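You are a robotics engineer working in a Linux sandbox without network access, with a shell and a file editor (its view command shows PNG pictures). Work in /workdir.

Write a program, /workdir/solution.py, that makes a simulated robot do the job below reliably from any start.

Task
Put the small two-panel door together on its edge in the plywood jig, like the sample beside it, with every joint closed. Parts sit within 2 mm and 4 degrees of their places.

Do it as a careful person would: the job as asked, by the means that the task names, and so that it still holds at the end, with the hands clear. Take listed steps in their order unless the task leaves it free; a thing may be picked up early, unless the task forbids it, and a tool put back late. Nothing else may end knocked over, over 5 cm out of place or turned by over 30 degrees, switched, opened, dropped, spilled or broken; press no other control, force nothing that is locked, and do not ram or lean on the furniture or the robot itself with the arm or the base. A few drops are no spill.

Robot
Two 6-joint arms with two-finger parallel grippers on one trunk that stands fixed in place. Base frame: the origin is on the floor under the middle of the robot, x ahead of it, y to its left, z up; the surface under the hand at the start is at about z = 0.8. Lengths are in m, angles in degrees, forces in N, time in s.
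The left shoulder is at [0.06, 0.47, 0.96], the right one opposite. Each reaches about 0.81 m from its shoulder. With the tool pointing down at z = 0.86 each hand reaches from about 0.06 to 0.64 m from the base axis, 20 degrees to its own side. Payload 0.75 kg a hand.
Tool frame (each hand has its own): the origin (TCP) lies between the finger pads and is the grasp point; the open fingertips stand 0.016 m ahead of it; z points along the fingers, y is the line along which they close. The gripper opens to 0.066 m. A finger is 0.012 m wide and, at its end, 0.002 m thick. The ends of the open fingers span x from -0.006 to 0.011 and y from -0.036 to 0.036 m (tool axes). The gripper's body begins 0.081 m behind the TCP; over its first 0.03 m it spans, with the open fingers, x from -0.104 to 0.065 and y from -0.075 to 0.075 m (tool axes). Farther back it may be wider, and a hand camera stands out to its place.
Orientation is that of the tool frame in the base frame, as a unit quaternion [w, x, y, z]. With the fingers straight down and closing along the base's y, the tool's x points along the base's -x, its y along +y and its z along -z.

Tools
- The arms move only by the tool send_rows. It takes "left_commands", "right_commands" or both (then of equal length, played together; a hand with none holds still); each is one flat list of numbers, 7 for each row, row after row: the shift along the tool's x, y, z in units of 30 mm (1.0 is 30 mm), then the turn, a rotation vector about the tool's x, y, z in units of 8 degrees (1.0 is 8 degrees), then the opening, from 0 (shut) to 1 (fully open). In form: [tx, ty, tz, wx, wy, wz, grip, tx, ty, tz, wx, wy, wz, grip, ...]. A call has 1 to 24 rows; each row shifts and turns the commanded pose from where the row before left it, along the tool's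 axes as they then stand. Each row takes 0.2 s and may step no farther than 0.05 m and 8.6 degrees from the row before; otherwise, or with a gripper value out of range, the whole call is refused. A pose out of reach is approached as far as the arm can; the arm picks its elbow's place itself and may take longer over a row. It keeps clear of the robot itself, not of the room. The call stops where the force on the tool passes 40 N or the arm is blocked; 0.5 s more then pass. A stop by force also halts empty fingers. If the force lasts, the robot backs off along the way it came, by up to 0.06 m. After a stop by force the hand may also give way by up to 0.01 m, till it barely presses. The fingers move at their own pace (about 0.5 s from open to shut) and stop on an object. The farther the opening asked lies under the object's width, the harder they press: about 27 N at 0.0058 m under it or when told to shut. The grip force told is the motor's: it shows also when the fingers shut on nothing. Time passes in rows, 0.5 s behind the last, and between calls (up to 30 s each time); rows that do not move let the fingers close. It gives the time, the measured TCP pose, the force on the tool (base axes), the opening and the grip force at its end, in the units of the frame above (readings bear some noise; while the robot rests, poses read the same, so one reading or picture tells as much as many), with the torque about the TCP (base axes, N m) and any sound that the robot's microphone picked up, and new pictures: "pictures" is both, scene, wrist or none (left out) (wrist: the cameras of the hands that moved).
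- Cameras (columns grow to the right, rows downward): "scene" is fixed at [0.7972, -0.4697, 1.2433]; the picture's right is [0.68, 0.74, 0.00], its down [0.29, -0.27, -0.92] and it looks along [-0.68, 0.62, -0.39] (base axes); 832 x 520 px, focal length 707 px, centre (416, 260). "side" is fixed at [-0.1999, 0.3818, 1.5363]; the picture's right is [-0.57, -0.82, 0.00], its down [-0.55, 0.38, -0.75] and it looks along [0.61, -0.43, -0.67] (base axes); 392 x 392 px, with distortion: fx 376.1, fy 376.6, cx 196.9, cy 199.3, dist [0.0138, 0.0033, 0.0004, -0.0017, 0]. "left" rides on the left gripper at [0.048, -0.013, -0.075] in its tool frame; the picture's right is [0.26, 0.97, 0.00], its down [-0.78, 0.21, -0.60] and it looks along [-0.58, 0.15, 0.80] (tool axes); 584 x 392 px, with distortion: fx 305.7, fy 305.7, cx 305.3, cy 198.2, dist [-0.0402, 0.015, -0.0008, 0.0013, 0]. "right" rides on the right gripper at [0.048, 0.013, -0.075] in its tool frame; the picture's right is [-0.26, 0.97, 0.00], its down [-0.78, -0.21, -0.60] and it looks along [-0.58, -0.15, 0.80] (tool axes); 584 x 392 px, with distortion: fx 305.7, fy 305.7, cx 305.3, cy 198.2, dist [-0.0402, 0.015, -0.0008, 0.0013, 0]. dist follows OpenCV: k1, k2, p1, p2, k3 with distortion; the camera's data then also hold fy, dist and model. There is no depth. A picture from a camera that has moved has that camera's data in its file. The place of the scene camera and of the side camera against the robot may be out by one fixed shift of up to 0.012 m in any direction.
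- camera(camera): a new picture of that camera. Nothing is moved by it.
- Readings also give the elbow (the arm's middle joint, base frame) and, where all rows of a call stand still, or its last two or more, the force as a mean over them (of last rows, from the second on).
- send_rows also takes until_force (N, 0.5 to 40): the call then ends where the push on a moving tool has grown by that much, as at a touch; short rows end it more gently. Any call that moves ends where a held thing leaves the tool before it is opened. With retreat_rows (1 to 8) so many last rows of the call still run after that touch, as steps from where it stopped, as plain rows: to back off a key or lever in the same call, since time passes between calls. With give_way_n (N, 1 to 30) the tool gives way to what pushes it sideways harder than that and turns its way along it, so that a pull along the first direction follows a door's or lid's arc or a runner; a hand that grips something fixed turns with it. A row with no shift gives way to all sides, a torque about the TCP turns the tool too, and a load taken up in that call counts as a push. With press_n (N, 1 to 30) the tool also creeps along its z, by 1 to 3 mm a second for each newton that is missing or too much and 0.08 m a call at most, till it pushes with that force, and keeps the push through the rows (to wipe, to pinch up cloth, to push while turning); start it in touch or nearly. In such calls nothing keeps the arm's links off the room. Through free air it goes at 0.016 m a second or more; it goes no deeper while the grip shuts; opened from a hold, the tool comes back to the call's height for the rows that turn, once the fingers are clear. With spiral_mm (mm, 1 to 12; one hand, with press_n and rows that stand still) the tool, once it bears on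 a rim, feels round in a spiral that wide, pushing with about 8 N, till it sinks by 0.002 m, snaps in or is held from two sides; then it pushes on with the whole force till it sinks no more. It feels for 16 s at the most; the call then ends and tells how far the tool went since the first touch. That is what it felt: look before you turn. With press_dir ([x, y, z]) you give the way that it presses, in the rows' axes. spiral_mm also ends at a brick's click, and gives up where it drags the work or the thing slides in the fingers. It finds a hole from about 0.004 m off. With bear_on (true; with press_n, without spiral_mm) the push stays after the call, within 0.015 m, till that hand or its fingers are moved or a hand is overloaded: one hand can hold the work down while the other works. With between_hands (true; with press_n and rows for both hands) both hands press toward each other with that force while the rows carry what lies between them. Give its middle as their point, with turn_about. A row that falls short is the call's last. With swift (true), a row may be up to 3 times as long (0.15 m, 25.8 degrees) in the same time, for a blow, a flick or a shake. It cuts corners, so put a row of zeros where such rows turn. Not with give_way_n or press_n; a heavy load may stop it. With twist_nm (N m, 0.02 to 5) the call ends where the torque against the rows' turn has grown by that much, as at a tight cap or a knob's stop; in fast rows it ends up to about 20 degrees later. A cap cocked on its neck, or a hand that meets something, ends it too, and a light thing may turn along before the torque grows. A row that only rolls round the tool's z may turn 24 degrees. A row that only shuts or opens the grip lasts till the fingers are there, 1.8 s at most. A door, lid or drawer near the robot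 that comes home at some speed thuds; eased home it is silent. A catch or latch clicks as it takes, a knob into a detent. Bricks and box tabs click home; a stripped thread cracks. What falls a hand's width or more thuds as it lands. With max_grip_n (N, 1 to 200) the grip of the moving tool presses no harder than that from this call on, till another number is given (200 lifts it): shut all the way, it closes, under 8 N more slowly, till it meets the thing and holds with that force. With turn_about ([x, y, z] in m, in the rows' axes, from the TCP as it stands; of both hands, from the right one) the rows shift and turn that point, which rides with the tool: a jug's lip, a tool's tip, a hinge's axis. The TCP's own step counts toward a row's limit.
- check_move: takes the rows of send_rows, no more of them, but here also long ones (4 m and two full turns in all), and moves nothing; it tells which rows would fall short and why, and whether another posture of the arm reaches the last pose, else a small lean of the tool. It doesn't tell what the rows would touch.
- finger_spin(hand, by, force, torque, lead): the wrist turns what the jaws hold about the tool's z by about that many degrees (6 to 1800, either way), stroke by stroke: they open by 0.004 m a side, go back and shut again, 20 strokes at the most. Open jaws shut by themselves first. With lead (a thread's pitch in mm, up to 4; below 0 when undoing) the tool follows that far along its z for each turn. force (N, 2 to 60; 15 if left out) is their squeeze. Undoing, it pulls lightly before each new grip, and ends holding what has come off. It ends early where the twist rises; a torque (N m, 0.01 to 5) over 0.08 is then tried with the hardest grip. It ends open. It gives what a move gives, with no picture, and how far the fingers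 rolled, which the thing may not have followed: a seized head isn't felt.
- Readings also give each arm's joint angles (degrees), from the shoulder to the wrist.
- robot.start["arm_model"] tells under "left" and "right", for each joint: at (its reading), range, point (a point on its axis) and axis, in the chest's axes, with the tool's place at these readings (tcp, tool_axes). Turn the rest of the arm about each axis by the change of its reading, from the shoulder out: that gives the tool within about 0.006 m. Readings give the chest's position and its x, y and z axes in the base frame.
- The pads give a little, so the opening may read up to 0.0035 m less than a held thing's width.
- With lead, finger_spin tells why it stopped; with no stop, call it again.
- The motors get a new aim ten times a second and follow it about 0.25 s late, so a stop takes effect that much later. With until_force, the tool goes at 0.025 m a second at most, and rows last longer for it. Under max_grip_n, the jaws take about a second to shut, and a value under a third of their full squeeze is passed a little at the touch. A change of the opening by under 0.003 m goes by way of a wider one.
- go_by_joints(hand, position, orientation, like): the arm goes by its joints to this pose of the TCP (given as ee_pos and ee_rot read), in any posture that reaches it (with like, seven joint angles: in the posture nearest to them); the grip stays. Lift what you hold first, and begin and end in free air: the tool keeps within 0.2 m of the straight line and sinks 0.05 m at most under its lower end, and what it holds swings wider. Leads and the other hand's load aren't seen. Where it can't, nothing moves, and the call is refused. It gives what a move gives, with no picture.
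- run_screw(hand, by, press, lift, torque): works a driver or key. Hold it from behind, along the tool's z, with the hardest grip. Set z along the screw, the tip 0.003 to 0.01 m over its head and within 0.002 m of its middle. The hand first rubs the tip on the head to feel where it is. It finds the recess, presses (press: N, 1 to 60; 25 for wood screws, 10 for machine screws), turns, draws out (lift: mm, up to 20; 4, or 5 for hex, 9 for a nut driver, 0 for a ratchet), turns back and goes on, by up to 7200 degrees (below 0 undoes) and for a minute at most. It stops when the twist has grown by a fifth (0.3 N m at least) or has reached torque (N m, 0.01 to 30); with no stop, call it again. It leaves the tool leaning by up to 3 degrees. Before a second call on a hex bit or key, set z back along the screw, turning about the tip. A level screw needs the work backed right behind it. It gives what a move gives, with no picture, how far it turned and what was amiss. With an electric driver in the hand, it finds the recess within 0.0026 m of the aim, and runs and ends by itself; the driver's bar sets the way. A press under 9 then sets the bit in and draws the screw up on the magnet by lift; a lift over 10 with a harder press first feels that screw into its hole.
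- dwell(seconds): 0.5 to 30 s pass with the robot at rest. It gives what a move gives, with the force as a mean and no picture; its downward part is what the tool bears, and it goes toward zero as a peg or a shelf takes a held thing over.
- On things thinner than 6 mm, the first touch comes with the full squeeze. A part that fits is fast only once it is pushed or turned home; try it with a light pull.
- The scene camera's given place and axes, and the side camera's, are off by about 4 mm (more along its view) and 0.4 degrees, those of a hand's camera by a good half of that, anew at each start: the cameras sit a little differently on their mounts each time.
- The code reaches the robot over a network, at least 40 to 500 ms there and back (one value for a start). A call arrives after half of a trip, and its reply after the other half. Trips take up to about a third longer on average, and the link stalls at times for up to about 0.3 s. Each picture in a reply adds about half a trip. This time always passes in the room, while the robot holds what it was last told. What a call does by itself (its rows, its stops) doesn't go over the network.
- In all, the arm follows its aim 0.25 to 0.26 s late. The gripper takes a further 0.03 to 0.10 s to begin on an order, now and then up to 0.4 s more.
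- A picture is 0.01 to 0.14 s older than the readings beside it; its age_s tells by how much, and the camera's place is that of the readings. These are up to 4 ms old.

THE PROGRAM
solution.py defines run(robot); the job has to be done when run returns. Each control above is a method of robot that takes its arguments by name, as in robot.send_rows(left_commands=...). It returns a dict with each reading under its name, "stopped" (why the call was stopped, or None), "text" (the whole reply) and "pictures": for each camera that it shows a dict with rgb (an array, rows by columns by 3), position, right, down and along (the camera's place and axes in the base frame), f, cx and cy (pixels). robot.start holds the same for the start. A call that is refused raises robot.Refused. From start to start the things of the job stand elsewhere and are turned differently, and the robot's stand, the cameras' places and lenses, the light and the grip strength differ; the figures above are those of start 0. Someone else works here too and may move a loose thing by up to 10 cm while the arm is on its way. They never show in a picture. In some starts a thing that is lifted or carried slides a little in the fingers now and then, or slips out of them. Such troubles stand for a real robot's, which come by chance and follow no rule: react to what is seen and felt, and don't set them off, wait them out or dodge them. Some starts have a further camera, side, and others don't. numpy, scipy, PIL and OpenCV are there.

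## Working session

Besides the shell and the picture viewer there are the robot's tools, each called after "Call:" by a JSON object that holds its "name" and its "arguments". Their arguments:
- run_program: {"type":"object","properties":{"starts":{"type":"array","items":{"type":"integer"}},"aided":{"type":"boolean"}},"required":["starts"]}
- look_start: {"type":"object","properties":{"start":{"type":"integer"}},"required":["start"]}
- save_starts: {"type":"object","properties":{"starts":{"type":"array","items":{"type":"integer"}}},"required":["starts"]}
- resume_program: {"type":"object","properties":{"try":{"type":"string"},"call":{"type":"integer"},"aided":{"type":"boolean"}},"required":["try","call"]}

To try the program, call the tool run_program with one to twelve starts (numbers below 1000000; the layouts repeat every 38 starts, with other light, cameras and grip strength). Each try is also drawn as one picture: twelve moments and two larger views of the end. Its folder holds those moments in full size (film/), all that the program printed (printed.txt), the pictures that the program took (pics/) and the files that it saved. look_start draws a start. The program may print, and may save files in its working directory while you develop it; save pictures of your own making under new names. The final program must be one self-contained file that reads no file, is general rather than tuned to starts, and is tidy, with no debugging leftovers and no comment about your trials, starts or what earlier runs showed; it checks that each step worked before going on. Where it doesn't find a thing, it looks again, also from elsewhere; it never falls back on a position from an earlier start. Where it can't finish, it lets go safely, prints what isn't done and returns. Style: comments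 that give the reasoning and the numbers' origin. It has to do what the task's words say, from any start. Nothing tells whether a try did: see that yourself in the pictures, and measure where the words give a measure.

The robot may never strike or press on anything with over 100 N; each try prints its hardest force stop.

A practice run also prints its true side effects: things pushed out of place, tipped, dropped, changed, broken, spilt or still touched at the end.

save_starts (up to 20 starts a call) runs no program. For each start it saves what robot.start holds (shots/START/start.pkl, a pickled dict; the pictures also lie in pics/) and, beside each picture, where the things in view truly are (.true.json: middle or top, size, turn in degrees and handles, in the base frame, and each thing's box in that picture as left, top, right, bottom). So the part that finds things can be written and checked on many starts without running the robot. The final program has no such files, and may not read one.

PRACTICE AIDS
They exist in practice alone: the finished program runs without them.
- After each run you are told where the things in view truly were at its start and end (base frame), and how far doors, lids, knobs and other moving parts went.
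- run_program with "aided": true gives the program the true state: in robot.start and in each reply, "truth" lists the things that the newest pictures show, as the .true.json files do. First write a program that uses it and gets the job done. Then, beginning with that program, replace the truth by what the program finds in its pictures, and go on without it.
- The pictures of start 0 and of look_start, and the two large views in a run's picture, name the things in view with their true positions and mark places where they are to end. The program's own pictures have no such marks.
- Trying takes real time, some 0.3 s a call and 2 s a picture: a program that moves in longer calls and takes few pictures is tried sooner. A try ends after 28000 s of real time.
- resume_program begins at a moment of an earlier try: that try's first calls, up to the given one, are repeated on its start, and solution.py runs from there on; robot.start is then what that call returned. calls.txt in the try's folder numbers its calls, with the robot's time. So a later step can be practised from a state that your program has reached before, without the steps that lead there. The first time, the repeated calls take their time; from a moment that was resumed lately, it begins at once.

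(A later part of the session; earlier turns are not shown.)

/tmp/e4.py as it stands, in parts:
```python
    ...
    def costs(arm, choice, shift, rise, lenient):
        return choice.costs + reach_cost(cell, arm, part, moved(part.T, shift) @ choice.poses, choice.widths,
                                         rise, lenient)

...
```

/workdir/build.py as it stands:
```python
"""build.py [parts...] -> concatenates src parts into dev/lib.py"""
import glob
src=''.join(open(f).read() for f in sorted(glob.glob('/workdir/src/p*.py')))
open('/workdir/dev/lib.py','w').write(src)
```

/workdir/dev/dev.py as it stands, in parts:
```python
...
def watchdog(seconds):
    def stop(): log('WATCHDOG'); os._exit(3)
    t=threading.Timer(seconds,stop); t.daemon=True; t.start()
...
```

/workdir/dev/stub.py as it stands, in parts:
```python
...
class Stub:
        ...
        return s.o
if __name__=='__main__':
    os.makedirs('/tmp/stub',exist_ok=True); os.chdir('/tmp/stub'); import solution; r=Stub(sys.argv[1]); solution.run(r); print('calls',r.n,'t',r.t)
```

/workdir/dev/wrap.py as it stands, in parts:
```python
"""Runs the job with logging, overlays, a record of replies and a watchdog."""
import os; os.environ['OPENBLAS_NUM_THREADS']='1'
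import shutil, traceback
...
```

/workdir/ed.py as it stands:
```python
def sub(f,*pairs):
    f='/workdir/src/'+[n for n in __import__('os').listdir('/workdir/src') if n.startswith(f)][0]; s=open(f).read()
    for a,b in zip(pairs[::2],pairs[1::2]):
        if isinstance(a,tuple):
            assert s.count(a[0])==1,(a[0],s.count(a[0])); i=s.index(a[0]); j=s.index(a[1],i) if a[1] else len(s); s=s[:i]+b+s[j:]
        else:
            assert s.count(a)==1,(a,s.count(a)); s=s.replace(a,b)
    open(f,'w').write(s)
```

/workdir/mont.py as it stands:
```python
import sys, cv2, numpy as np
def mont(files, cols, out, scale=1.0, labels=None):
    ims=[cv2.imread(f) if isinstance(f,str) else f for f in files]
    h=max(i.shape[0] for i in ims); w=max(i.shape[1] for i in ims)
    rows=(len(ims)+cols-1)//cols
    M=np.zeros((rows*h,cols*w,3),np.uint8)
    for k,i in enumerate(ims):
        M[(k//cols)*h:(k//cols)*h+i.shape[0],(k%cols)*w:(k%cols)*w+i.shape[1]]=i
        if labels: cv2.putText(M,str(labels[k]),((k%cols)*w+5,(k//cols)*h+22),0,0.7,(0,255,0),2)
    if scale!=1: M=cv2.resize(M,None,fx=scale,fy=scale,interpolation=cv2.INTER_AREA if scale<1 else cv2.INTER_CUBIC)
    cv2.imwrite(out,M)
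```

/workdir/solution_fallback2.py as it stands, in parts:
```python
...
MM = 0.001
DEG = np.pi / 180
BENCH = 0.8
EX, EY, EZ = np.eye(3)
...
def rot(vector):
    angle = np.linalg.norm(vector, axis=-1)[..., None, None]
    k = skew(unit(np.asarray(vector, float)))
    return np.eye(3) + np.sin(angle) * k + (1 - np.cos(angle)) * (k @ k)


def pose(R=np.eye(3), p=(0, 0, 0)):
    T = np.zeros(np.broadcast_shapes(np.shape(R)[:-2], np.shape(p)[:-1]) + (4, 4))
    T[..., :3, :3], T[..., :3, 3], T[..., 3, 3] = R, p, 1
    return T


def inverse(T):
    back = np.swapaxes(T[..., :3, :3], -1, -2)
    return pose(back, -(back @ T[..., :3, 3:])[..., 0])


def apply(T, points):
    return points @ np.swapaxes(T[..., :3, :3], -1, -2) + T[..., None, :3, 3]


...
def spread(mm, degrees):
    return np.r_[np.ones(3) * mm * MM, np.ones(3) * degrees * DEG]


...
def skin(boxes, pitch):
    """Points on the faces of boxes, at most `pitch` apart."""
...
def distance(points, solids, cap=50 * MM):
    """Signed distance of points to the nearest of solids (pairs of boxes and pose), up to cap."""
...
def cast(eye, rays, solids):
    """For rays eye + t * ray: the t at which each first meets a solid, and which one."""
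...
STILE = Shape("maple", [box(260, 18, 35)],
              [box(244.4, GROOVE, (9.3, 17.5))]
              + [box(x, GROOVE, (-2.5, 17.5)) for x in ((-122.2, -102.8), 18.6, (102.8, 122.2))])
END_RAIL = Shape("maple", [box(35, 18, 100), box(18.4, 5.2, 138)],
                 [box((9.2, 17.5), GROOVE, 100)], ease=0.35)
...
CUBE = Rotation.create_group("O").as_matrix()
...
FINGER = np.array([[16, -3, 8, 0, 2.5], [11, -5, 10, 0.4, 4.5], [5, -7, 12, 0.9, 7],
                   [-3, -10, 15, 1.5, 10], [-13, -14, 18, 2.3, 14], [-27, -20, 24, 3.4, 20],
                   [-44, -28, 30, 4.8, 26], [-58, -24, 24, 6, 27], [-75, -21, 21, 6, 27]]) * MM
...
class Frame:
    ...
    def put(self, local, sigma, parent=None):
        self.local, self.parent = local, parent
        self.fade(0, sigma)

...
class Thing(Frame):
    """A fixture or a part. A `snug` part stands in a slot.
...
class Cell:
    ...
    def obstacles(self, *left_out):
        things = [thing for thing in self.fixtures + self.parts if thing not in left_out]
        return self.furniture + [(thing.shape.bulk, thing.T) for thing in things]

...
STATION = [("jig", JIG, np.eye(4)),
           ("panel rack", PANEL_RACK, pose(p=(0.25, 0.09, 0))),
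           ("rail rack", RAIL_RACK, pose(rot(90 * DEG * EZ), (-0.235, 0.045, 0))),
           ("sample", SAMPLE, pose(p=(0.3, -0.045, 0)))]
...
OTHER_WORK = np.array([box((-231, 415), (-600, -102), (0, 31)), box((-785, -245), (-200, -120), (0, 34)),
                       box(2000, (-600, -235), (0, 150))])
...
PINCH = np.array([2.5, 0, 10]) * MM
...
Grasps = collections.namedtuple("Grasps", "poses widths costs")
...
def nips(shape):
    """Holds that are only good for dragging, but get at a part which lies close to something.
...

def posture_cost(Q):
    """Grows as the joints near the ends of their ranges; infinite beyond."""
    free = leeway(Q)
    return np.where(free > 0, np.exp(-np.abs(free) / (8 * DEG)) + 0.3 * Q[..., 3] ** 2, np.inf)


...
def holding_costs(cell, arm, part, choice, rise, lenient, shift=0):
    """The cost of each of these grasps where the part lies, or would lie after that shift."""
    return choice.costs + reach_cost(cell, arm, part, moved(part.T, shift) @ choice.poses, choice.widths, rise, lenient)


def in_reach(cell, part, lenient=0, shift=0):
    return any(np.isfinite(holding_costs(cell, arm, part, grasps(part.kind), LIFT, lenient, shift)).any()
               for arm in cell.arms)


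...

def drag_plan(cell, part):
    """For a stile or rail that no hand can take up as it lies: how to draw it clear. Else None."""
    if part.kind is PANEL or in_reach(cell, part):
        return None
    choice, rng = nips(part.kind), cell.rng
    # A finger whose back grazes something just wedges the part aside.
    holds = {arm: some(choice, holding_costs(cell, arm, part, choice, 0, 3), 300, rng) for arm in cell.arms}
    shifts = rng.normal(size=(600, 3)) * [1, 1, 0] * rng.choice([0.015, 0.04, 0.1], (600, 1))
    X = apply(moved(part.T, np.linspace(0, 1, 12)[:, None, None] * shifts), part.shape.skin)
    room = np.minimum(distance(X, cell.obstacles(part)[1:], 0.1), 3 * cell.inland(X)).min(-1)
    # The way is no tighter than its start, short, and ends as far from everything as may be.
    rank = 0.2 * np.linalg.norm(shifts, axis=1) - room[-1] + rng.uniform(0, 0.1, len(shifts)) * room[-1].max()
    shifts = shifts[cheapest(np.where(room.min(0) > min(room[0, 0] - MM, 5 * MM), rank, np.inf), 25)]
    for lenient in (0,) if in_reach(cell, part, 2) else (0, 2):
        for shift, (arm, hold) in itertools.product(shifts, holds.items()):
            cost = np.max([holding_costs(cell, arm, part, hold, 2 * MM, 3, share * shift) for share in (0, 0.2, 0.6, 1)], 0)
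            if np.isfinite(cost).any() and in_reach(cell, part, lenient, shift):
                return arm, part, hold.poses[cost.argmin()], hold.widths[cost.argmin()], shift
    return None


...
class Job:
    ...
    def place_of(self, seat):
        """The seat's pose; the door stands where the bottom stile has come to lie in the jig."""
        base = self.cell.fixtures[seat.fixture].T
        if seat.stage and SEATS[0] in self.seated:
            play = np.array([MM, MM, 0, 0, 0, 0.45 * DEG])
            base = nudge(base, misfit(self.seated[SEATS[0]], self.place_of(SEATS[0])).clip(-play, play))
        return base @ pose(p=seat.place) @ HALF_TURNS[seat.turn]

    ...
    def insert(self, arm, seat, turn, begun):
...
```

View /workdir/v/a.png

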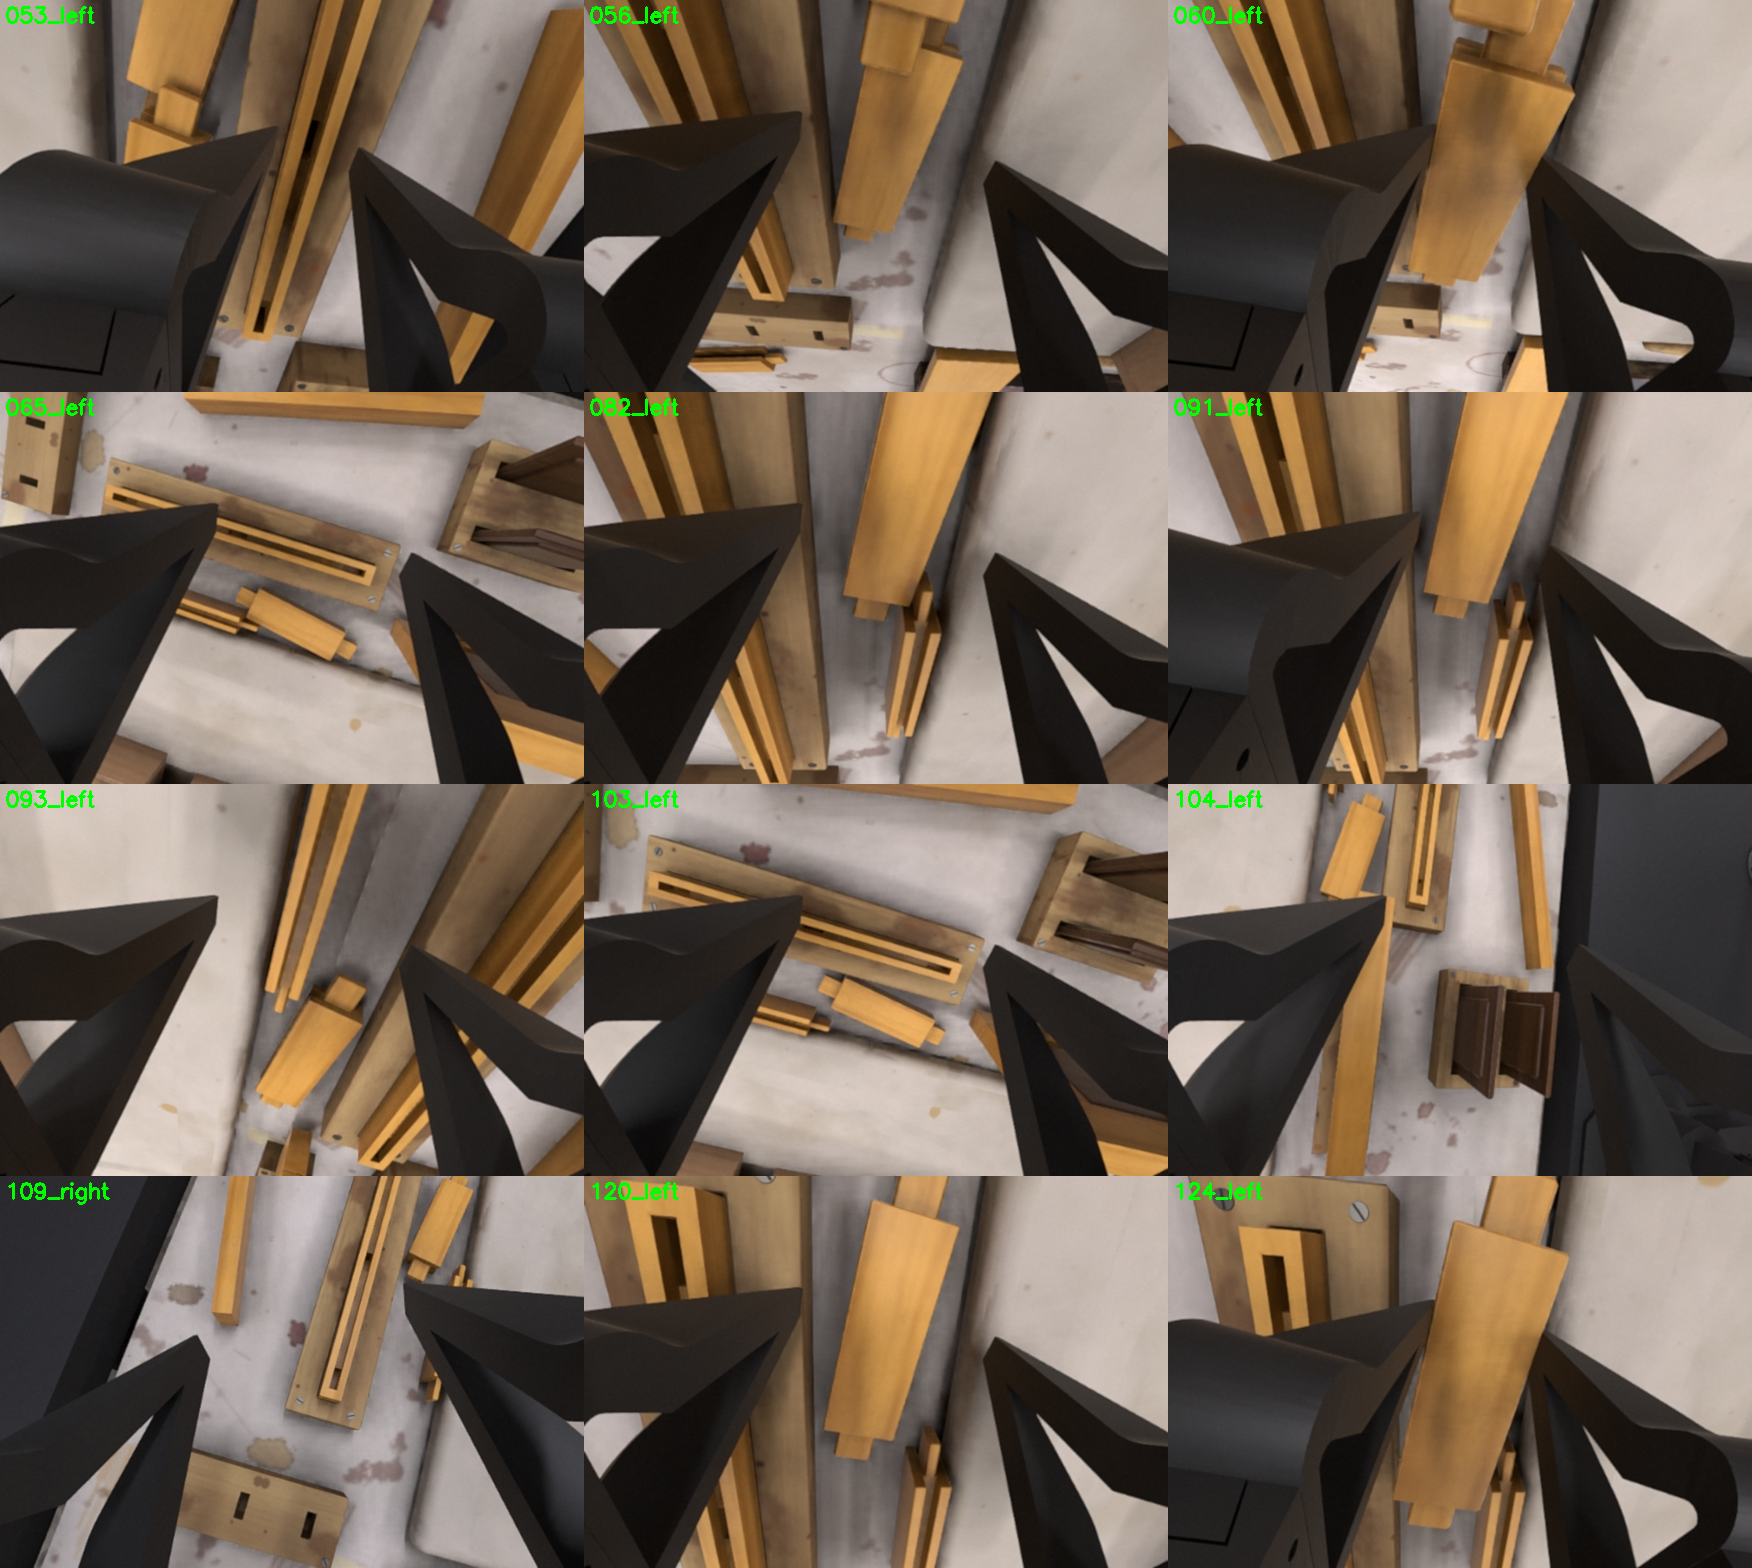

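```bash
cd /workdir; grep -n "resum" -r dev/*.py | head; cat dev/dev.py | head -60; cat dev/rp.py
```

```text
"""Development helpers: recording, truth, drawing."""
import pickle, numpy as np, cv2, sys, time
np.set_printoptions(linewidth=220,suppress=True,precision=2)
sys.path.insert(0,'/workdir')
from mont import mont
import lib
from lib import *
U=np.array([1e3,1e3,1e3,57.3,57.3,57.3])
def log(*a): print(*a,file=open('log.txt','a'))
import os, threading
def watchdog(seconds):
    def stop(): log('WATCHDOG'); os._exit(3)
    t=threading.Timer(seconds,stop); t.daemon=True; t.start()
class Rec:
    def __init__(s,robot,limit=600): watchdog(limit); s.robot=robot; s.start=robot.start; s.calls=[]; s.Refused=robot.Refused; s.truth=robot.start.get('truth')
    def __getattr__(s,name):
        def f(**kw):
            o=getattr(s.robot,name)(**kw); s.calls.append((name,kw,o)); s.last=o
            if o.get('truth'): s.truth=o['truth']
            return o
        return f
    def save(s): pickle.dump((s.start,s.calls),open('rec.pkl','wb'))
KIND={'door stile':STILE,'end rail':END_RAIL,'cross rail':CROSS_RAIL,'raised panel':PANEL,'sample door':SAMPLE}
def tpose(t): return pose(rot(t['yaw']*DEG*EZ)@rot(t['tilt']*DEG*EX),t['centre'])
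def truth_things(bl,truth):
    x,y,_=[t for t in truth if t['name']=='sample door'][0]['centre']; R=rot(90*DEG*EZ); flat=np.array([2*MM,2*MM,0,0,0,.5*DEG])
    fx=[Thing(bl,'jig',JIG,pose(R,[x-.045,y-.3,.8]),flat*0),Thing(bl,'prack',PANEL_RACK,pose(R,[x-.135,y-.05,.8]),flat),Thing(bl,'rrack',RAIL_RACK,pose(p=[x-.09,y-.535,.8]),flat),Thing(bl,'sample',SAMPLE,pose(R,[x,y,.8]),flat)]
    parts=[Thing(bl,t['name'],KIND[t['name']],tpose(t),spread(1,1)) for t in truth if t['name'] in KIND and t['name']!='sample door']
    return fx,parts
def draw(view,rgb,things,scale=2,solids=None,hidden=True):
    im=rgb[...,::-1].copy()
    if hidden: im[view.hidden,0]=np.minimum(im[view.hidden,0],200)+40
    im=cv2.resize(im,None,fx=scale,fy=scale,interpolation=cv2.INTER_CUBIC); solids=solids or [t.solid for t in things]
    for t in things:
        for p in view.outline(t.shape,t.T,solids,4)[2]: dot(im,p,scale)
    return im
def dot(im,p,scale,c=(0,255,0),r=6): cv2.circle(im,tuple(np.round(((p+.5)*scale-.5)*8).astype(int)),r,c,-1,cv2.LINE_AA,3)
def seeded(robot,cls=None,views=5):
    """cell with things from the truth, arms calibrated"""
    c=(cls or Cell)(robot); c.fixtures,c.parts=truth_things(c.belief,robot.start['truth']); j=c.fixtures[0].T[:3,3]
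    c.furniture.append((np.array([box((102,600),(-231,415),(0,31)),box((120,200),(-785,-245),(0,34)),box((235,600),2000,(0,150))]),pose(p=j)))
    for n in('scene','left','right'):
        v=c.view(n,robot.start['pictures'][n]); log(n,c.match(v.camera,[(v,t) for t in c.fixtures],.65))
    for a in c.arms: c.park(a)
    for a in c.arms:
        seen=[a.q]
        for k in range(views):
            Q=c.viewpoints(a,j+[0,0.05*(1 if a.side=='left' else -1),0.03],0.22,0.35,0.049)
            q=Q[np.argmax(np.linalg.norm(Q[:,None]-np.array(seen),axis=-1).min(1))]; seen.append(q)
            c.travel(a,q,margin=0.045); v=c.look(a)
            log(a.side,len(Q),q/DEG,'err',(a.q-q)/DEG,'bias',a.bias/DEG)
            for p in c.parts: c.track(p,v,spread(0,0))
        c.park(a)
    return c
def tr(robot,thing):
    ts=[t for t in robot.truth if t['name']==thing.name]
    if not ts: return None
    t=min(ts,key=lambda t:np.linalg.norm(t['centre']-thing.T[:3,3])); return t['centre'],t['yaw'],t['tilt'],t['foot_top_z']
def est(thing):
    T=thing.T; return T[:3,3].round(4).tolist(),round(np.degrees(np.arctan2(T[1,0],T[0,0])),1),round(np.degrees(np.arccos(T[2,2])),1)
"""Records of runs: replies with their pictures; a robot that replays them."""
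import pickle,glob,cv2,os
def records(run):
    f=open(f'/workdir/runs/{run}/rec.pkl','rb'); out=[]
    try:
        for _ in range(100000): out.append(pickle.load(f))
    except (EOFError,pickle.UnpicklingError): pass
    files={c:sorted(glob.glob(f'/workdir/runs/{run}/pics/*_{c}.png'),key=lambda f:int(os.path.basename(f).split('_')[0])) for c in('left','right','scene','side')}
    for _,_,o in out:
        for c,p in o['pictures'].items(): p['file']=files[c].pop(0) if files[c] else None
    return out
def loaded(o): return dict(o,pictures={c:dict(p,rgb=cv2.imread(p['file'])[...,::-1].copy()) for c,p in o['pictures'].items()})
def pic(run,n,cam): return records(run)[n][2]['pictures'][cam]['file']
class End(BaseException): pass
class Replay:
    Refused=RuntimeError
    def __init__(s,run,upto=10**9): s.rec=records(run); s.start=loaded(s.rec[0][2]); s.n=0; s.upto=upto; s.off=0
    def __getattr__(s,name):
        def f(**kw):
            s.n+=1
            if s.n>=len(s.rec) or s.n>s.upto: raise End
            nm,k,o=s.rec[s.n]
            if k!=kw and not s.off:
                import numpy as np
                if nm!=name or k.keys()!=kw.keys() or any(len(k[a])!=len(kw[a]) or np.abs(np.subtract(k[a],kw[a])).max()>1e-3 for a in k if 'comm' in a): s.off=s.n; print('diverged at',s.n)
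            return loaded(o)
        return f
```

```bash
cd /workdir; cat > /tmp/e.py <<'EOF'
import sys; sys.path.insert(0,'/workdir')
from ed import sub
sub('p8', 'def posture_cost(Q):', '''def presses(part, rng):
    """Poses of the shut fingers on top of a part, for dragging it. They need no room beside it."""
    count, eye = 1500, part.T[:3, 3] + EZ
    points = rng.uniform(-1, 1, (count, 3)) * (part.shape.bulk[0, 1] - 12 * MM).clip(0)
    rays, lean = apply(part.T, points) - eye, rng.normal(size=(count, 3)) * [20, 20, 0] * DEG
    tips = eye + rays * cast(eye, rays, [(part.shape.bulk, part.T)])[0][:, None] + 2 * MM * EZ
    R = rot(lean) @ rot(rng.uniform(0, 2 * np.pi, (count, 1)) * EZ) @ rot(np.pi * EX)
    poses = inverse(part.T) @ pose(R, tips - R @ [PINCH[0], 0, FINGER[0, 0]])
    # Pressed off its middle, the part swings round instead of following.
    return Grasps(poses, np.zeros(count), np.linalg.norm(points, axis=1) / (30 * MM) + 4 * (lean ** 2).sum(1))


def posture_cost(Q):''',
'choice, rng = nips(part.kind), cell.rng','choice, rng = DRAGS(part, cell.rng), cell.rng',
'def drag_plan(', 'DRAGS = presses\n\n\ndef drag_plan(')
EOF
python /tmp/e.py; python build.py
cat > dev/corner.py <<'EOF'
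"""corner.py mode first last: can a fallen stile or rail be got at, with the door partly built?"""
import os,json,glob; os.environ['OPENBLAS_NUM_THREADS']='1'
from dev import *
from stub import Stub
watchdog(1500)
def scene(n):
    RN=np.random.default_rng(n); r=Stub(n%38); j=Job(r); c=j.cell
    J=pose(rot(90*DEG*EZ),(RN.choice([.4,.45,.5]),RN.choice([-.08,-.03,.02,.07]),.8))
    c.fixtures=[Thing(c.belief,nm,s,J@T,spread(0,0)) for nm,s,T in STATION]; c.around.append(OTHER_WORK)
    top=n%2; seats=SEATS[:6] if top else [SEATS[0]]+[s for s in SEATS[1:4] if RN.random()<.4][:2]+[FAR_SLOT,NEAR_SLOT]
    for s in seats:
        p=Thing(c.belief,s.name,s.kind,j.place_of(s),spread(0,0)); p.snug=True; c.parts.append(p)
    part=Thing(c.belief,'stile' if top else 'rail',STILE if top else END_RAIL,np.eye(4),spread(0,0)); c.parts.append(part)
    k=part.shape.half.argmax(); faces=CUBE[np.abs(CUBE[:,2,k])<.5]
    for _ in range(5000):
        F=faces[RN.integers(len(faces))]; e=F[:,k]
        T=J@pose(rot((-np.arctan2(e[1],e[0])+RN.normal(0,.3 if top else .7))*EZ)@F,(RN.normal(0,.06 if top else .1),RN.uniform(-.1,-.03 if n%4<3 else .1),0)); T[2,3]+=BENCH-apply(T,part.shape.corners)[:,2].min()
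        if distance(apply(T,skin(part.shape.bulk,4*MM)),c.obstacles(part)[1:]).min()>0: break
    part.put(T,spread(0,0)); return j,c,part,J
if __name__=='__main__':
  modes=sys.argv[1].split(',')
  for n in range(int(sys.argv[2]),int(sys.argv[3])):
    j,c,part,J=scene(n); L=inverse(J)@part.T; k=part.shape.half.argmax(); out=''
    if in_reach(c,part): out='in reach'
    else:
        out='len2 ' if in_reach(c,part,2) else ''
        for m in modes:
            if hasattr(lib,'DRAGS'): lib.DRAGS={'nips':lambda p,r:lib.nips(p.kind),'press':lib.presses}[m]
            t0=time.process_time(); plan=drag_plan(c,part)
            out+=' | %s %s (%.0fs)'%(m,'NONE' if not plan else '%s %s'%(plan[0].side,(J[:3,:3].T@plan[-1]*1000)[:2].round()),time.process_time()-t0)
    print(n,part.name,'jig',J[:2,3],'built',len(c.parts)-1,'at',(L[:3,3]*1000).round(),'dir %.0f'%np.degrees(np.arctan(L[1,k]/L[0,k])),out,flush=True)
EOF
cd dev; export OPENBLAS_NUM_THREADS=1; (timeout 500 python corner.py nips,press 0 40 > /tmp/c1.txt 2>&1 &); timeout 500 python corner.py nips,press 40 80 > /tmp/c2.txt 2>&1; sleep 20; cat /tmp/c1.txt /tmp/c2.txt | grep -v "in reach"; cat /tmp/c1.txt /tmp/c2.txt | grep -c "in reach"
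```

```text
0 rail jig [0.5  0.02] built 5 at [-101.  -73.    9.] dir 9  | nips right [-12.   6.] (3s) | press right [ 1. 11.] (4s)
1 stile jig [0.45 0.02] built 6 at [-32. -71.  17.] dir 8  | nips right [-15.   4.] (2s) | press right [-29.   4.] (2s)
4 rail jig [0.5  0.07] built 4 at [-62. -88.  17.] dir -0  | nips left [-11.  19.] (0s) | press left [ 4. 20.] (0s)
6 rail jig [0.45 0.02] built 5 at [101. -77.  17.] dir -6  | nips NONE (2s) | press left [-13.  10.] (3s)
7 stile jig [0.5  0.02] built 6 at [ 4. 69. 17.] dir 2  | nips left [-9. 54.] (1s) | press left [-17.  41.] (1s)
10 rail jig [0.5  0.07] built 5 at [-39. -68.   9.] dir -14  | nips NONE (2s) | press NONE (2s)
12 rail jig [ 0.45 -0.03] built 5 at [-73. -71.   9.] dir -11 len2  | nips right [-4.  6.] (1s) | press right [2. 4.] (1s)
13 stile jig [0.5  0.07] built 6 at [-75. -49.  17.] dir -5  | nips right [ 14. -20.] (1s) | press right [ 13. -18.] (1s)
15 stile jig [0.5  0.02] built 6 at [-49. -85.  17.] dir 1  | nips right [-11.  17.] (1s) | press right [-7. 18.] (1s)
16 rail jig [0.45 0.02] built 5 at [ 99. -73.   9.] dir 3  | nips left [-12.   6.] (1s) | press left [-10.   6.] (1s)
17 stile jig [0.5  0.07] built 6 at [-49. -48.  17.] dir 0  | nips right [-13. -19.] (2s) | press right [ -1. -18.] (1s)
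18 rail jig [ 0.5  -0.03] built 5 at [ 70. -57.   9.] dir -1  | nips NONE (1s) | press NONE (5s)
19 stile jig [ 0.45 -0.03] built 6 at [ 26. -87.  17.] dir -2  | nips NONE (4s) | press NONE (5s)
20 rail jig [ 0.5  -0.03] built 4 at [ 30. -73.  17.] dir 5  | nips right [-4.  6.] (1s) | press right [-10.   6.] (1s)
21 stile jig [0.4  0.07] built 6 at [ -9. -67.   9.] dir 0  | nips NONE (4s) | press NONE (8s)
25 stile jig [ 0.45 -0.08] built 6 at [-29. -70.  17.] dir 5  | nips right [-15.   4.] (9s) | press right [-25.   2.] (2s)
26 rail jig [ 0.5  -0.03] built 5 at [205. -73.  17.] dir -2  | nips NONE (0s) | press NONE (0s)
29 stile jig [ 0.5  -0.08] built 6 at [ 18. -73.   9.] dir -4  | nips NONE (1s) | press NONE (3s)
33 stile jig [ 0.5  -0.03] built 6 at [-119.  -82.   17.] dir 3 len2  | nips right [-11.  13.] (1s) | press right [-3. 13.] (1s)
34 rail jig [ 0.4  -0.08] built 4 at [100. -67.   9.] dir 7 len2  | nips right [-6.  2.] (2s) | press right [-4.  2.] (3s)
35 stile jig [ 0.4  -0.03] built 6 at [ 37. -61.  17.] dir 6  | nips NONE (6s) | press NONE (6s)
37 stile jig [0.4  0.02] built 6 at [ 11. -82.  17.] dir 3  | nips NONE (7s) | press NONE (11s)
39 stile jig [0.5  0.02] built 6 at [-29.  61.  17.] dir 6  | nips left [17. 67.] (1s) | press left [19. 66.] (1s)
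41 stile jig [0.45 0.07] built 6 at [ 34. -76.  17.] dir 6  | nips NONE (5s) | press NONE (6s)
43 stile jig [0.45 0.02] built 6 at [ 4. 72.  9.] dir 4  | nips left [-9. 54.] (1s) | press left [-15.  60.] (1s)
44 rail jig [ 0.5  -0.08] built 4 at [-30. -90.  17.] dir -3  | nips right [-11.  19.] (0s) | press right [ 4. 20.] (1s)
45 stile jig [0.5  0.02] built 6 at [ 33. -56.  17.] dir -0  | nips NONE (2s) | press NONE (1s)
46 rail jig [0.45 0.07] built 5 at [ 53. -49.  17.] dir 4  | nips left [  1. -20.] (1s) | press left [ -3. -16.] (1s)
49 stile jig [ 0.4  -0.03] built 6 at [-10. -63.   9.] dir -3  | nips NONE (3s) | press NONE (5s)
50 rail jig [0.5  0.07] built 3 at [ 53. -61.   9.] dir -8 len2  | nips left [ 4. -5.] (2s) | press left [ 2. -6.] (2s)
51 stile jig [0.45 0.07] built 6 at [-50. -52.  17.] dir 3 len2  | nips right [ -2. -17.] (2s) | press right [ -5. -16.] (1s)
52 rail jig [0.5  0.02] built 4 at [135. -78.  17.] dir -16  | nips NONE (1s) | press NONE (7s)
55 stile jig [0.5  0.07] built 6 at [-25. -84.  17.] dir -2  | nips right [-24.  18.] (5s) | press NONE (3s)
57 stile jig [0.4  0.02] built 6 at [-66. -86.  17.] dir -3 len2  | nips right [ 6. 18.] (1s) | press left [ 2. 15.] (1s)
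61 stile jig [ 0.45 -0.03] built 6 at [ -6. -82.  17.] dir 3  | nips NONE (5s) | press NONE (5s)
64 rail jig [0.45 0.07] built 5 at [-37. -71.   9.] dir -12  | nips left [6. 2.] (3s) | press left [2. 4.] (6s)
65 stile jig [ 0.4  -0.08] built 6 at [  3. -61.  17.] dir 4  | nips NONE (7s) | press NONE (8s)
66 rail jig [0.5  0.07] built 4 at [ 97. -84.  17.] dir -5  | nips NONE (0s) | press NONE (3s)
68 rail jig [ 0.45 -0.03] built 3 at [-79. -60.   9.] dir -2 len2  | nips right [-4. -8.] (1s) | press left [-5. -9.] (1s)
69 stile jig [0.4  0.02] built 6 at [  8. -62.  17.] dir -7  | nips NONE (8s) | press NONE (10s)
71 stile jig [ 0.5  -0.03] built 6 at [ -5. -59.   9.] dir -2  | nips NONE (1s) | press NONE (3s)
72 rail jig [0.5  0.07] built 5 at [ 75. -64.  17.] dir 19  | nips NONE (1s) | press left [-2. -2.] (3s)
73 stile jig [ 0.5  -0.03] built 6 at [-15. -67.   9.] dir -3  | nips NONE (3s) | press NONE (3s)
77 stile jig [0.4  0.07] built 6 at [-26. -73.  17.] dir 0  | nips NONE (11s) | press left [-29.   4.] (9s)
78 rail jig [ 0.5  -0.03] built 3 at [-62. -78.   9.] dir 5  | nips right [ 6. 12.] (1s) | press right [ 1. 11.] (1s)
35
```

```bash
cd /workdir/dev; export OPENBLAS_NUM_THREADS=1; cat > corner2.py <<'EOF'
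from corner import *
def presses(part, rng, count=4000):
    eye = part.T[:3, 3] + EZ
    points = rng.uniform(-1, 1, (count, 3)) * (part.shape.bulk[0, 1] - 8 * MM).clip(0)
    rays, lean = apply(part.T, points) - eye, rng.normal(size=(count, 3)) * [25, 25, 0] * DEG
    tips = eye + rays * cast(eye, rays, [(part.shape.bulk, part.T)])[0][:, None] + 2 * MM * EZ
    R = rot(lean) @ rot(rng.uniform(0, 2 * np.pi, (count, 1)) * EZ) @ rot(np.pi * EX)
    poses = inverse(part.T) @ pose(R, tips - R @ [PINCH[0], 0, FINGER[0, 0]])
    return Grasps(poses, np.zeros(count), np.linalg.norm(lean,axis=1))
for n in map(int,sys.argv[1:]):
    j,c,part,J=scene(n); L=inverse(J)@part.T; ch=presses(part,c.rng); k=part.shape.half.argmax()
    print(n,part.name,J[:2,3],(L[:3,3]*1000).round(),'seated',[p.name for p in c.parts[1:-1]][:3])
    d=part.T[:3,k]*np.sign(L[0,k]); S=np.arange(-6,7)*.05
    for arm in c.arms:
        ok=np.array([np.isfinite(holding_costs(c,arm,part,ch,2*MM,1,s*J[:3,0])) for s in S])
        print('   ',arm.side[0],'holds',ok.sum(1),'least lean %.0f'%np.degrees(ch.costs[ok[6]].min(initial=9)),'kept',[int(ok[min(i,6):max(i,6)+1].all(0).sum()) for i in range(13)])
    print('    reach',[int(in_reach(c,part,0,s*J[:3,0]))+int(in_reach(c,part,2,s*J[:3,0])) for s in S],flush=True)
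EOF
(timeout 500 python corner2.py 10 18 19 21 26 29 35 37 > /tmp/c1.txt 2>&1 &); timeout 500 python corner2.py 41 45 49 52 61 65 66 71 > /tmp/c2.txt 2>&1; sleep 10; cat /tmp/c1.txt /tmp/c2.txt
```

```text
10 rail [0.5  0.07] [-39. -68.   9.] seated ['cross rail', 'right rail', 'racked panel']
    l holds [ 0  0  0  0  0  0  3 24 74 47 12  0  0] least lean 24 kept [0, 0, 0, 0, 0, 0, 3, 0, 0, 0, 0, 0, 0]
    r holds [2033 1743 1262  651  179   11    0    0    0    0    0    0    0] least lean 516 kept [0, 0, 0, 0, 0, 0, 0, 0, 0, 0, 0, 0, 0]
    reach [2, 2, 2, 2, 2, 0, 0, 0, 0, 1, 0, 0, 0]
18 rail [ 0.5  -0.03] [ 70. -57.   9.] seated ['left rail', 'right rail', 'racked panel']
    l holds [0 0 0 0 0 0 0 0 0 0 0 0 0] least lean 516 kept [0, 0, 0, 0, 0, 0, 0, 0, 0, 0, 0, 0, 0]
    r holds [1435  790  219   23   19   32   17    0    0    0    0    0    0] least lean 25 kept [0, 0, 0, 0, 0, 0, 17, 0, 0, 0, 0, 0, 0]
    reach [2, 2, 2, 0, 0, 0, 0, 0, 0, 0, 0, 0, 0]
19 stile [ 0.45 -0.03] [ 26. -87.  17.] seated ['cross rail', 'left rail', 'right rail']
    l holds [ 0  0  0  0  0  1  0  1  0  0  0  6 52] least lean 516 kept [0, 0, 0, 0, 0, 0, 0, 0, 0, 0, 0, 0, 0]
    r holds [2185 1748 1194  742  337  128   54   24    4    0    0    0    0] least lean 14 kept [44, 44, 44, 44, 44, 46, 54, 22, 4, 0, 0, 0, 0]
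    reach [2, 2, 1, 1, 0, 0, 0, 0, 0, 0, 0, 0, 0]
21 stile [0.4  0.07] [ -9. -67.   9.] seated ['cross rail', 'left rail', 'right rail']
    l holds [ 0  0  0  7 18 48 77 81 67 52 34  6  5] least lean 10 kept [0, 0, 0, 0, 3, 24, 77, 33, 5, 0, 0, 0, 0]
    r holds [2400 1948 1417  884  433  141   20    2    1    0    0    0    0] least lean 14 kept [17, 17, 17, 18, 18, 18, 20, 2, 1, 0, 0, 0, 0]
    reach [2, 2, 2, 2, 1, 0, 0, 0, 0, 0, 0, 0, 0]
26 rail [ 0.5  -0.03] [205. -73.  17.] seated ['cross rail', 'left rail', 'racked panel']
    l holds [   0    0    0    0    0    0    0    0    0    2   63  471 1256] least lean 516 kept [0, 0, 0, 0, 0, 0, 0, 0, 0, 0, 0, 0, 0]
    r holds [878 332  49   2   0   0   0   0   0   0   0   0   0] least lean 516 kept [0, 0, 0, 0, 0, 0, 0, 0, 0, 0, 0, 0, 0]
    reach [2, 2, 2, 2, 0, 0, 0, 0, 0, 0, 2, 2, 2]
29 stile [ 0.5  -0.08] [ 18. -73.   9.] seated ['cross rail', 'left rail', 'right rail']
    l holds [ 0  0  0  0  0  0  0  0  0  0  0  0 15] least lean 516 kept [0, 0, 0, 0, 0, 0, 0, 0, 0, 0, 0, 0, 0]
    r holds [1943 1527 1023  568  221   44    6    2    0    0    0    0    0] least lean 29 kept [6, 6, 6, 6, 6, 6, 6, 1, 0, 0, 0, 0, 0]
    reach [2, 2, 1, 1, 0, 0, 0, 0, 0, 0, 0, 0, 0]
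35 stile [ 0.4  -0.03] [ 37. -61.  17.] seated ['cross rail', 'left rail', 'right rail']
    l holds [ 0  0  0  0  1  2  0  5  8  2  0  0 42] least lean 516 kept [0, 0, 0, 0, 0, 0, 0, 0, 0, 0, 0, 0, 0]
    r holds [2352 1803 1199  697  324  130   53   22   13    2    0    0    0] least lean 8 kept [45, 45, 45, 45, 45, 49, 53, 21, 13, 2, 0, 0, 0]
    reach [2, 2, 2, 2, 2, 0, 0, 0, 0, 0, 0, 0, 0]
37 stile [0.4  0.02] [ 11. -82.  17.] seated ['cross rail', 'left rail', 'right rail']
    l holds [ 0  0  1  9 31 59 50 78 74 62 25 23 41] least lean 8 kept [0, 0, 0, 0, 3, 15, 50, 16, 0, 0, 0, 0, 0]
    r holds [2463 1974 1447  945  502  206   84   38   11    2    0    0    0] least lean 6 kept [77, 77, 77, 78, 78, 78, 84, 36, 11, 2, 0, 0, 0]
    reach [2, 2, 2, 2, 1, 0, 0, 0, 0, 0, 0, 0, 0]
41 stile [0.45 0.07] [ 34. -76.  17.] seated ['cross rail', 'left rail', 'right rail']
    l holds [ 0  0  0  2  8 13 24 34 48 13  3  2 38] least lean 6 kept [0, 0, 0, 0, 0, 4, 24, 5, 0, 0, 0, 0, 0]
    r holds [1837 1292  807  398  158   37    5    0    0    0    0    0    0] least lean 34 kept [5, 5, 5, 5, 5, 5, 5, 0, 0, 0, 0, 0, 0]
    reach [2, 2, 2, 2, 1, 0, 0, 0, 0, 0, 0, 0, 0]
45 stile [0.5  0.02] [ 33. -56.  17.] seated ['cross rail', 'left rail', 'right rail']
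    l holds [ 0  0  0  0  0  0  0  0  0  0  0  0 21] least lean 516 kept [0, 0, 0, 0, 0, 0, 0, 0, 0, 0, 0, 0, 0]
    r holds [1792 1265  774  374  114   20    1    0    0    0    0    0    0] least lean 48 kept [1, 1, 1, 1, 1, 1, 1, 0, 0, 0, 0, 0, 0]
    reach [2, 2, 2, 2, 2, 0, 0, 0, 0, 0, 0, 0, 0]
49 stile [ 0.4  -0.03] [-10. -63.   9.] seated ['cross rail', 'left rail', 'right rail']
    l holds [0 0 0 0 0 4 3 0 0 1 1 1 4] least lean 11 kept [0, 0, 0, 0, 0, 0, 3, 0, 0, 0, 0, 0, 0]
    r holds [2537 2146 1612 1063  559  225   73   29   10    1    0    0    0] least lean 8 kept [64, 64, 65, 65, 65, 69, 73, 26, 10, 1, 0, 0, 0]
    reach [2, 2, 2, 2, 0, 0, 0, 0, 0, 0, 0, 0, 0]
52 rail [0.5  0.02] [135. -78.  17.] seated ['right rail', 'racked panel', 'racked panel']
    l holds [  0   0  32 177 340 254  89  11   0   0   0  20 234] least lean 13 kept [0, 0, 0, 0, 5, 31, 89, 8, 0, 0, 0, 0, 0]
    r holds [573 141   9   0   9   1   0   0   0   0   0   0   0] least lean 516 kept [0, 0, 0, 0, 0, 0, 0, 0, 0, 0, 0, 0, 0]
    reach [2, 2, 0, 0, 0, 0, 0, 0, 0, 0, 0, 1, 2]
61 stile [ 0.45 -0.03] [ -6. -82.  17.] seated ['cross rail', 'left rail', 'right rail']
    l holds [0 0 0 0 0 0 0 0 0 0 0 1 7] least lean 516 kept [0, 0, 0, 0, 0, 0, 0, 0, 0, 0, 0, 0, 0]
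    r holds [2448 2027 1520  992  553  242   88   41   11    2    0    0    0] least lean 7 kept [80, 80, 80, 80, 81, 82, 88, 38, 11, 2, 0, 0, 0]
    reach [2, 2, 2, 2, 1, 0, 0, 0, 0, 0, 0, 0, 0]
65 stile [ 0.4  -0.08] [  3. -61.  17.] seated ['cross rail', 'left rail', 'right rail']
    l holds [0 0 0 0 0 0 0 0 0 0 0 0 0] least lean 516 kept [0, 0, 0, 0, 0, 0, 0, 0, 0, 0, 0, 0, 0]
    r holds [2679 2235 1692 1105  655  307  151   79   30   12    9    1    0] least lean 7 kept [128, 128, 131, 132, 133, 136, 151, 72, 26, 10, 7, 0, 0]
    reach [2, 2, 2, 2, 2, 1, 0, 0, 0, 0, 0, 0, 0]
66 rail [0.5  0.07] [ 97. -84.  17.] seated ['left rail', 'racked panel', 'racked panel']
    l holds [  0   6  69 192 240 120  10   0   0   0   0   0  46] least lean 6 kept [0, 0, 0, 0, 0, 0, 10, 0, 0, 0, 0, 0, 0]
    r holds [1125  768  438  190   31    0    0    0    0    0    0    0    0] least lean 516 kept [0, 0, 0, 0, 0, 0, 0, 0, 0, 0, 0, 0, 0]
    reach [2, 2, 2, 2, 0, 0, 0, 0, 0, 0, 0, 0, 2]
71 stile [ 0.5  -0.03] [ -5. -59.   9.] seated ['cross rail', 'left rail', 'right rail']
    l holds [0 0 0 0 0 0 0 0 0 0 0 0 0] least lean 516 kept [0, 0, 0, 0, 0, 0, 0, 0, 0, 0, 0, 0, 0]
    r holds [2102 1666 1140  623  270   68    7    0    0    0    0    0    0] least lean 29 kept [6, 6, 6, 6, 7, 7, 7, 0, 0, 0, 0, 0, 0]
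    reach [2, 2, 2, 2, 0, 0, 0, 0, 0, 0, 0, 0, 0]
```

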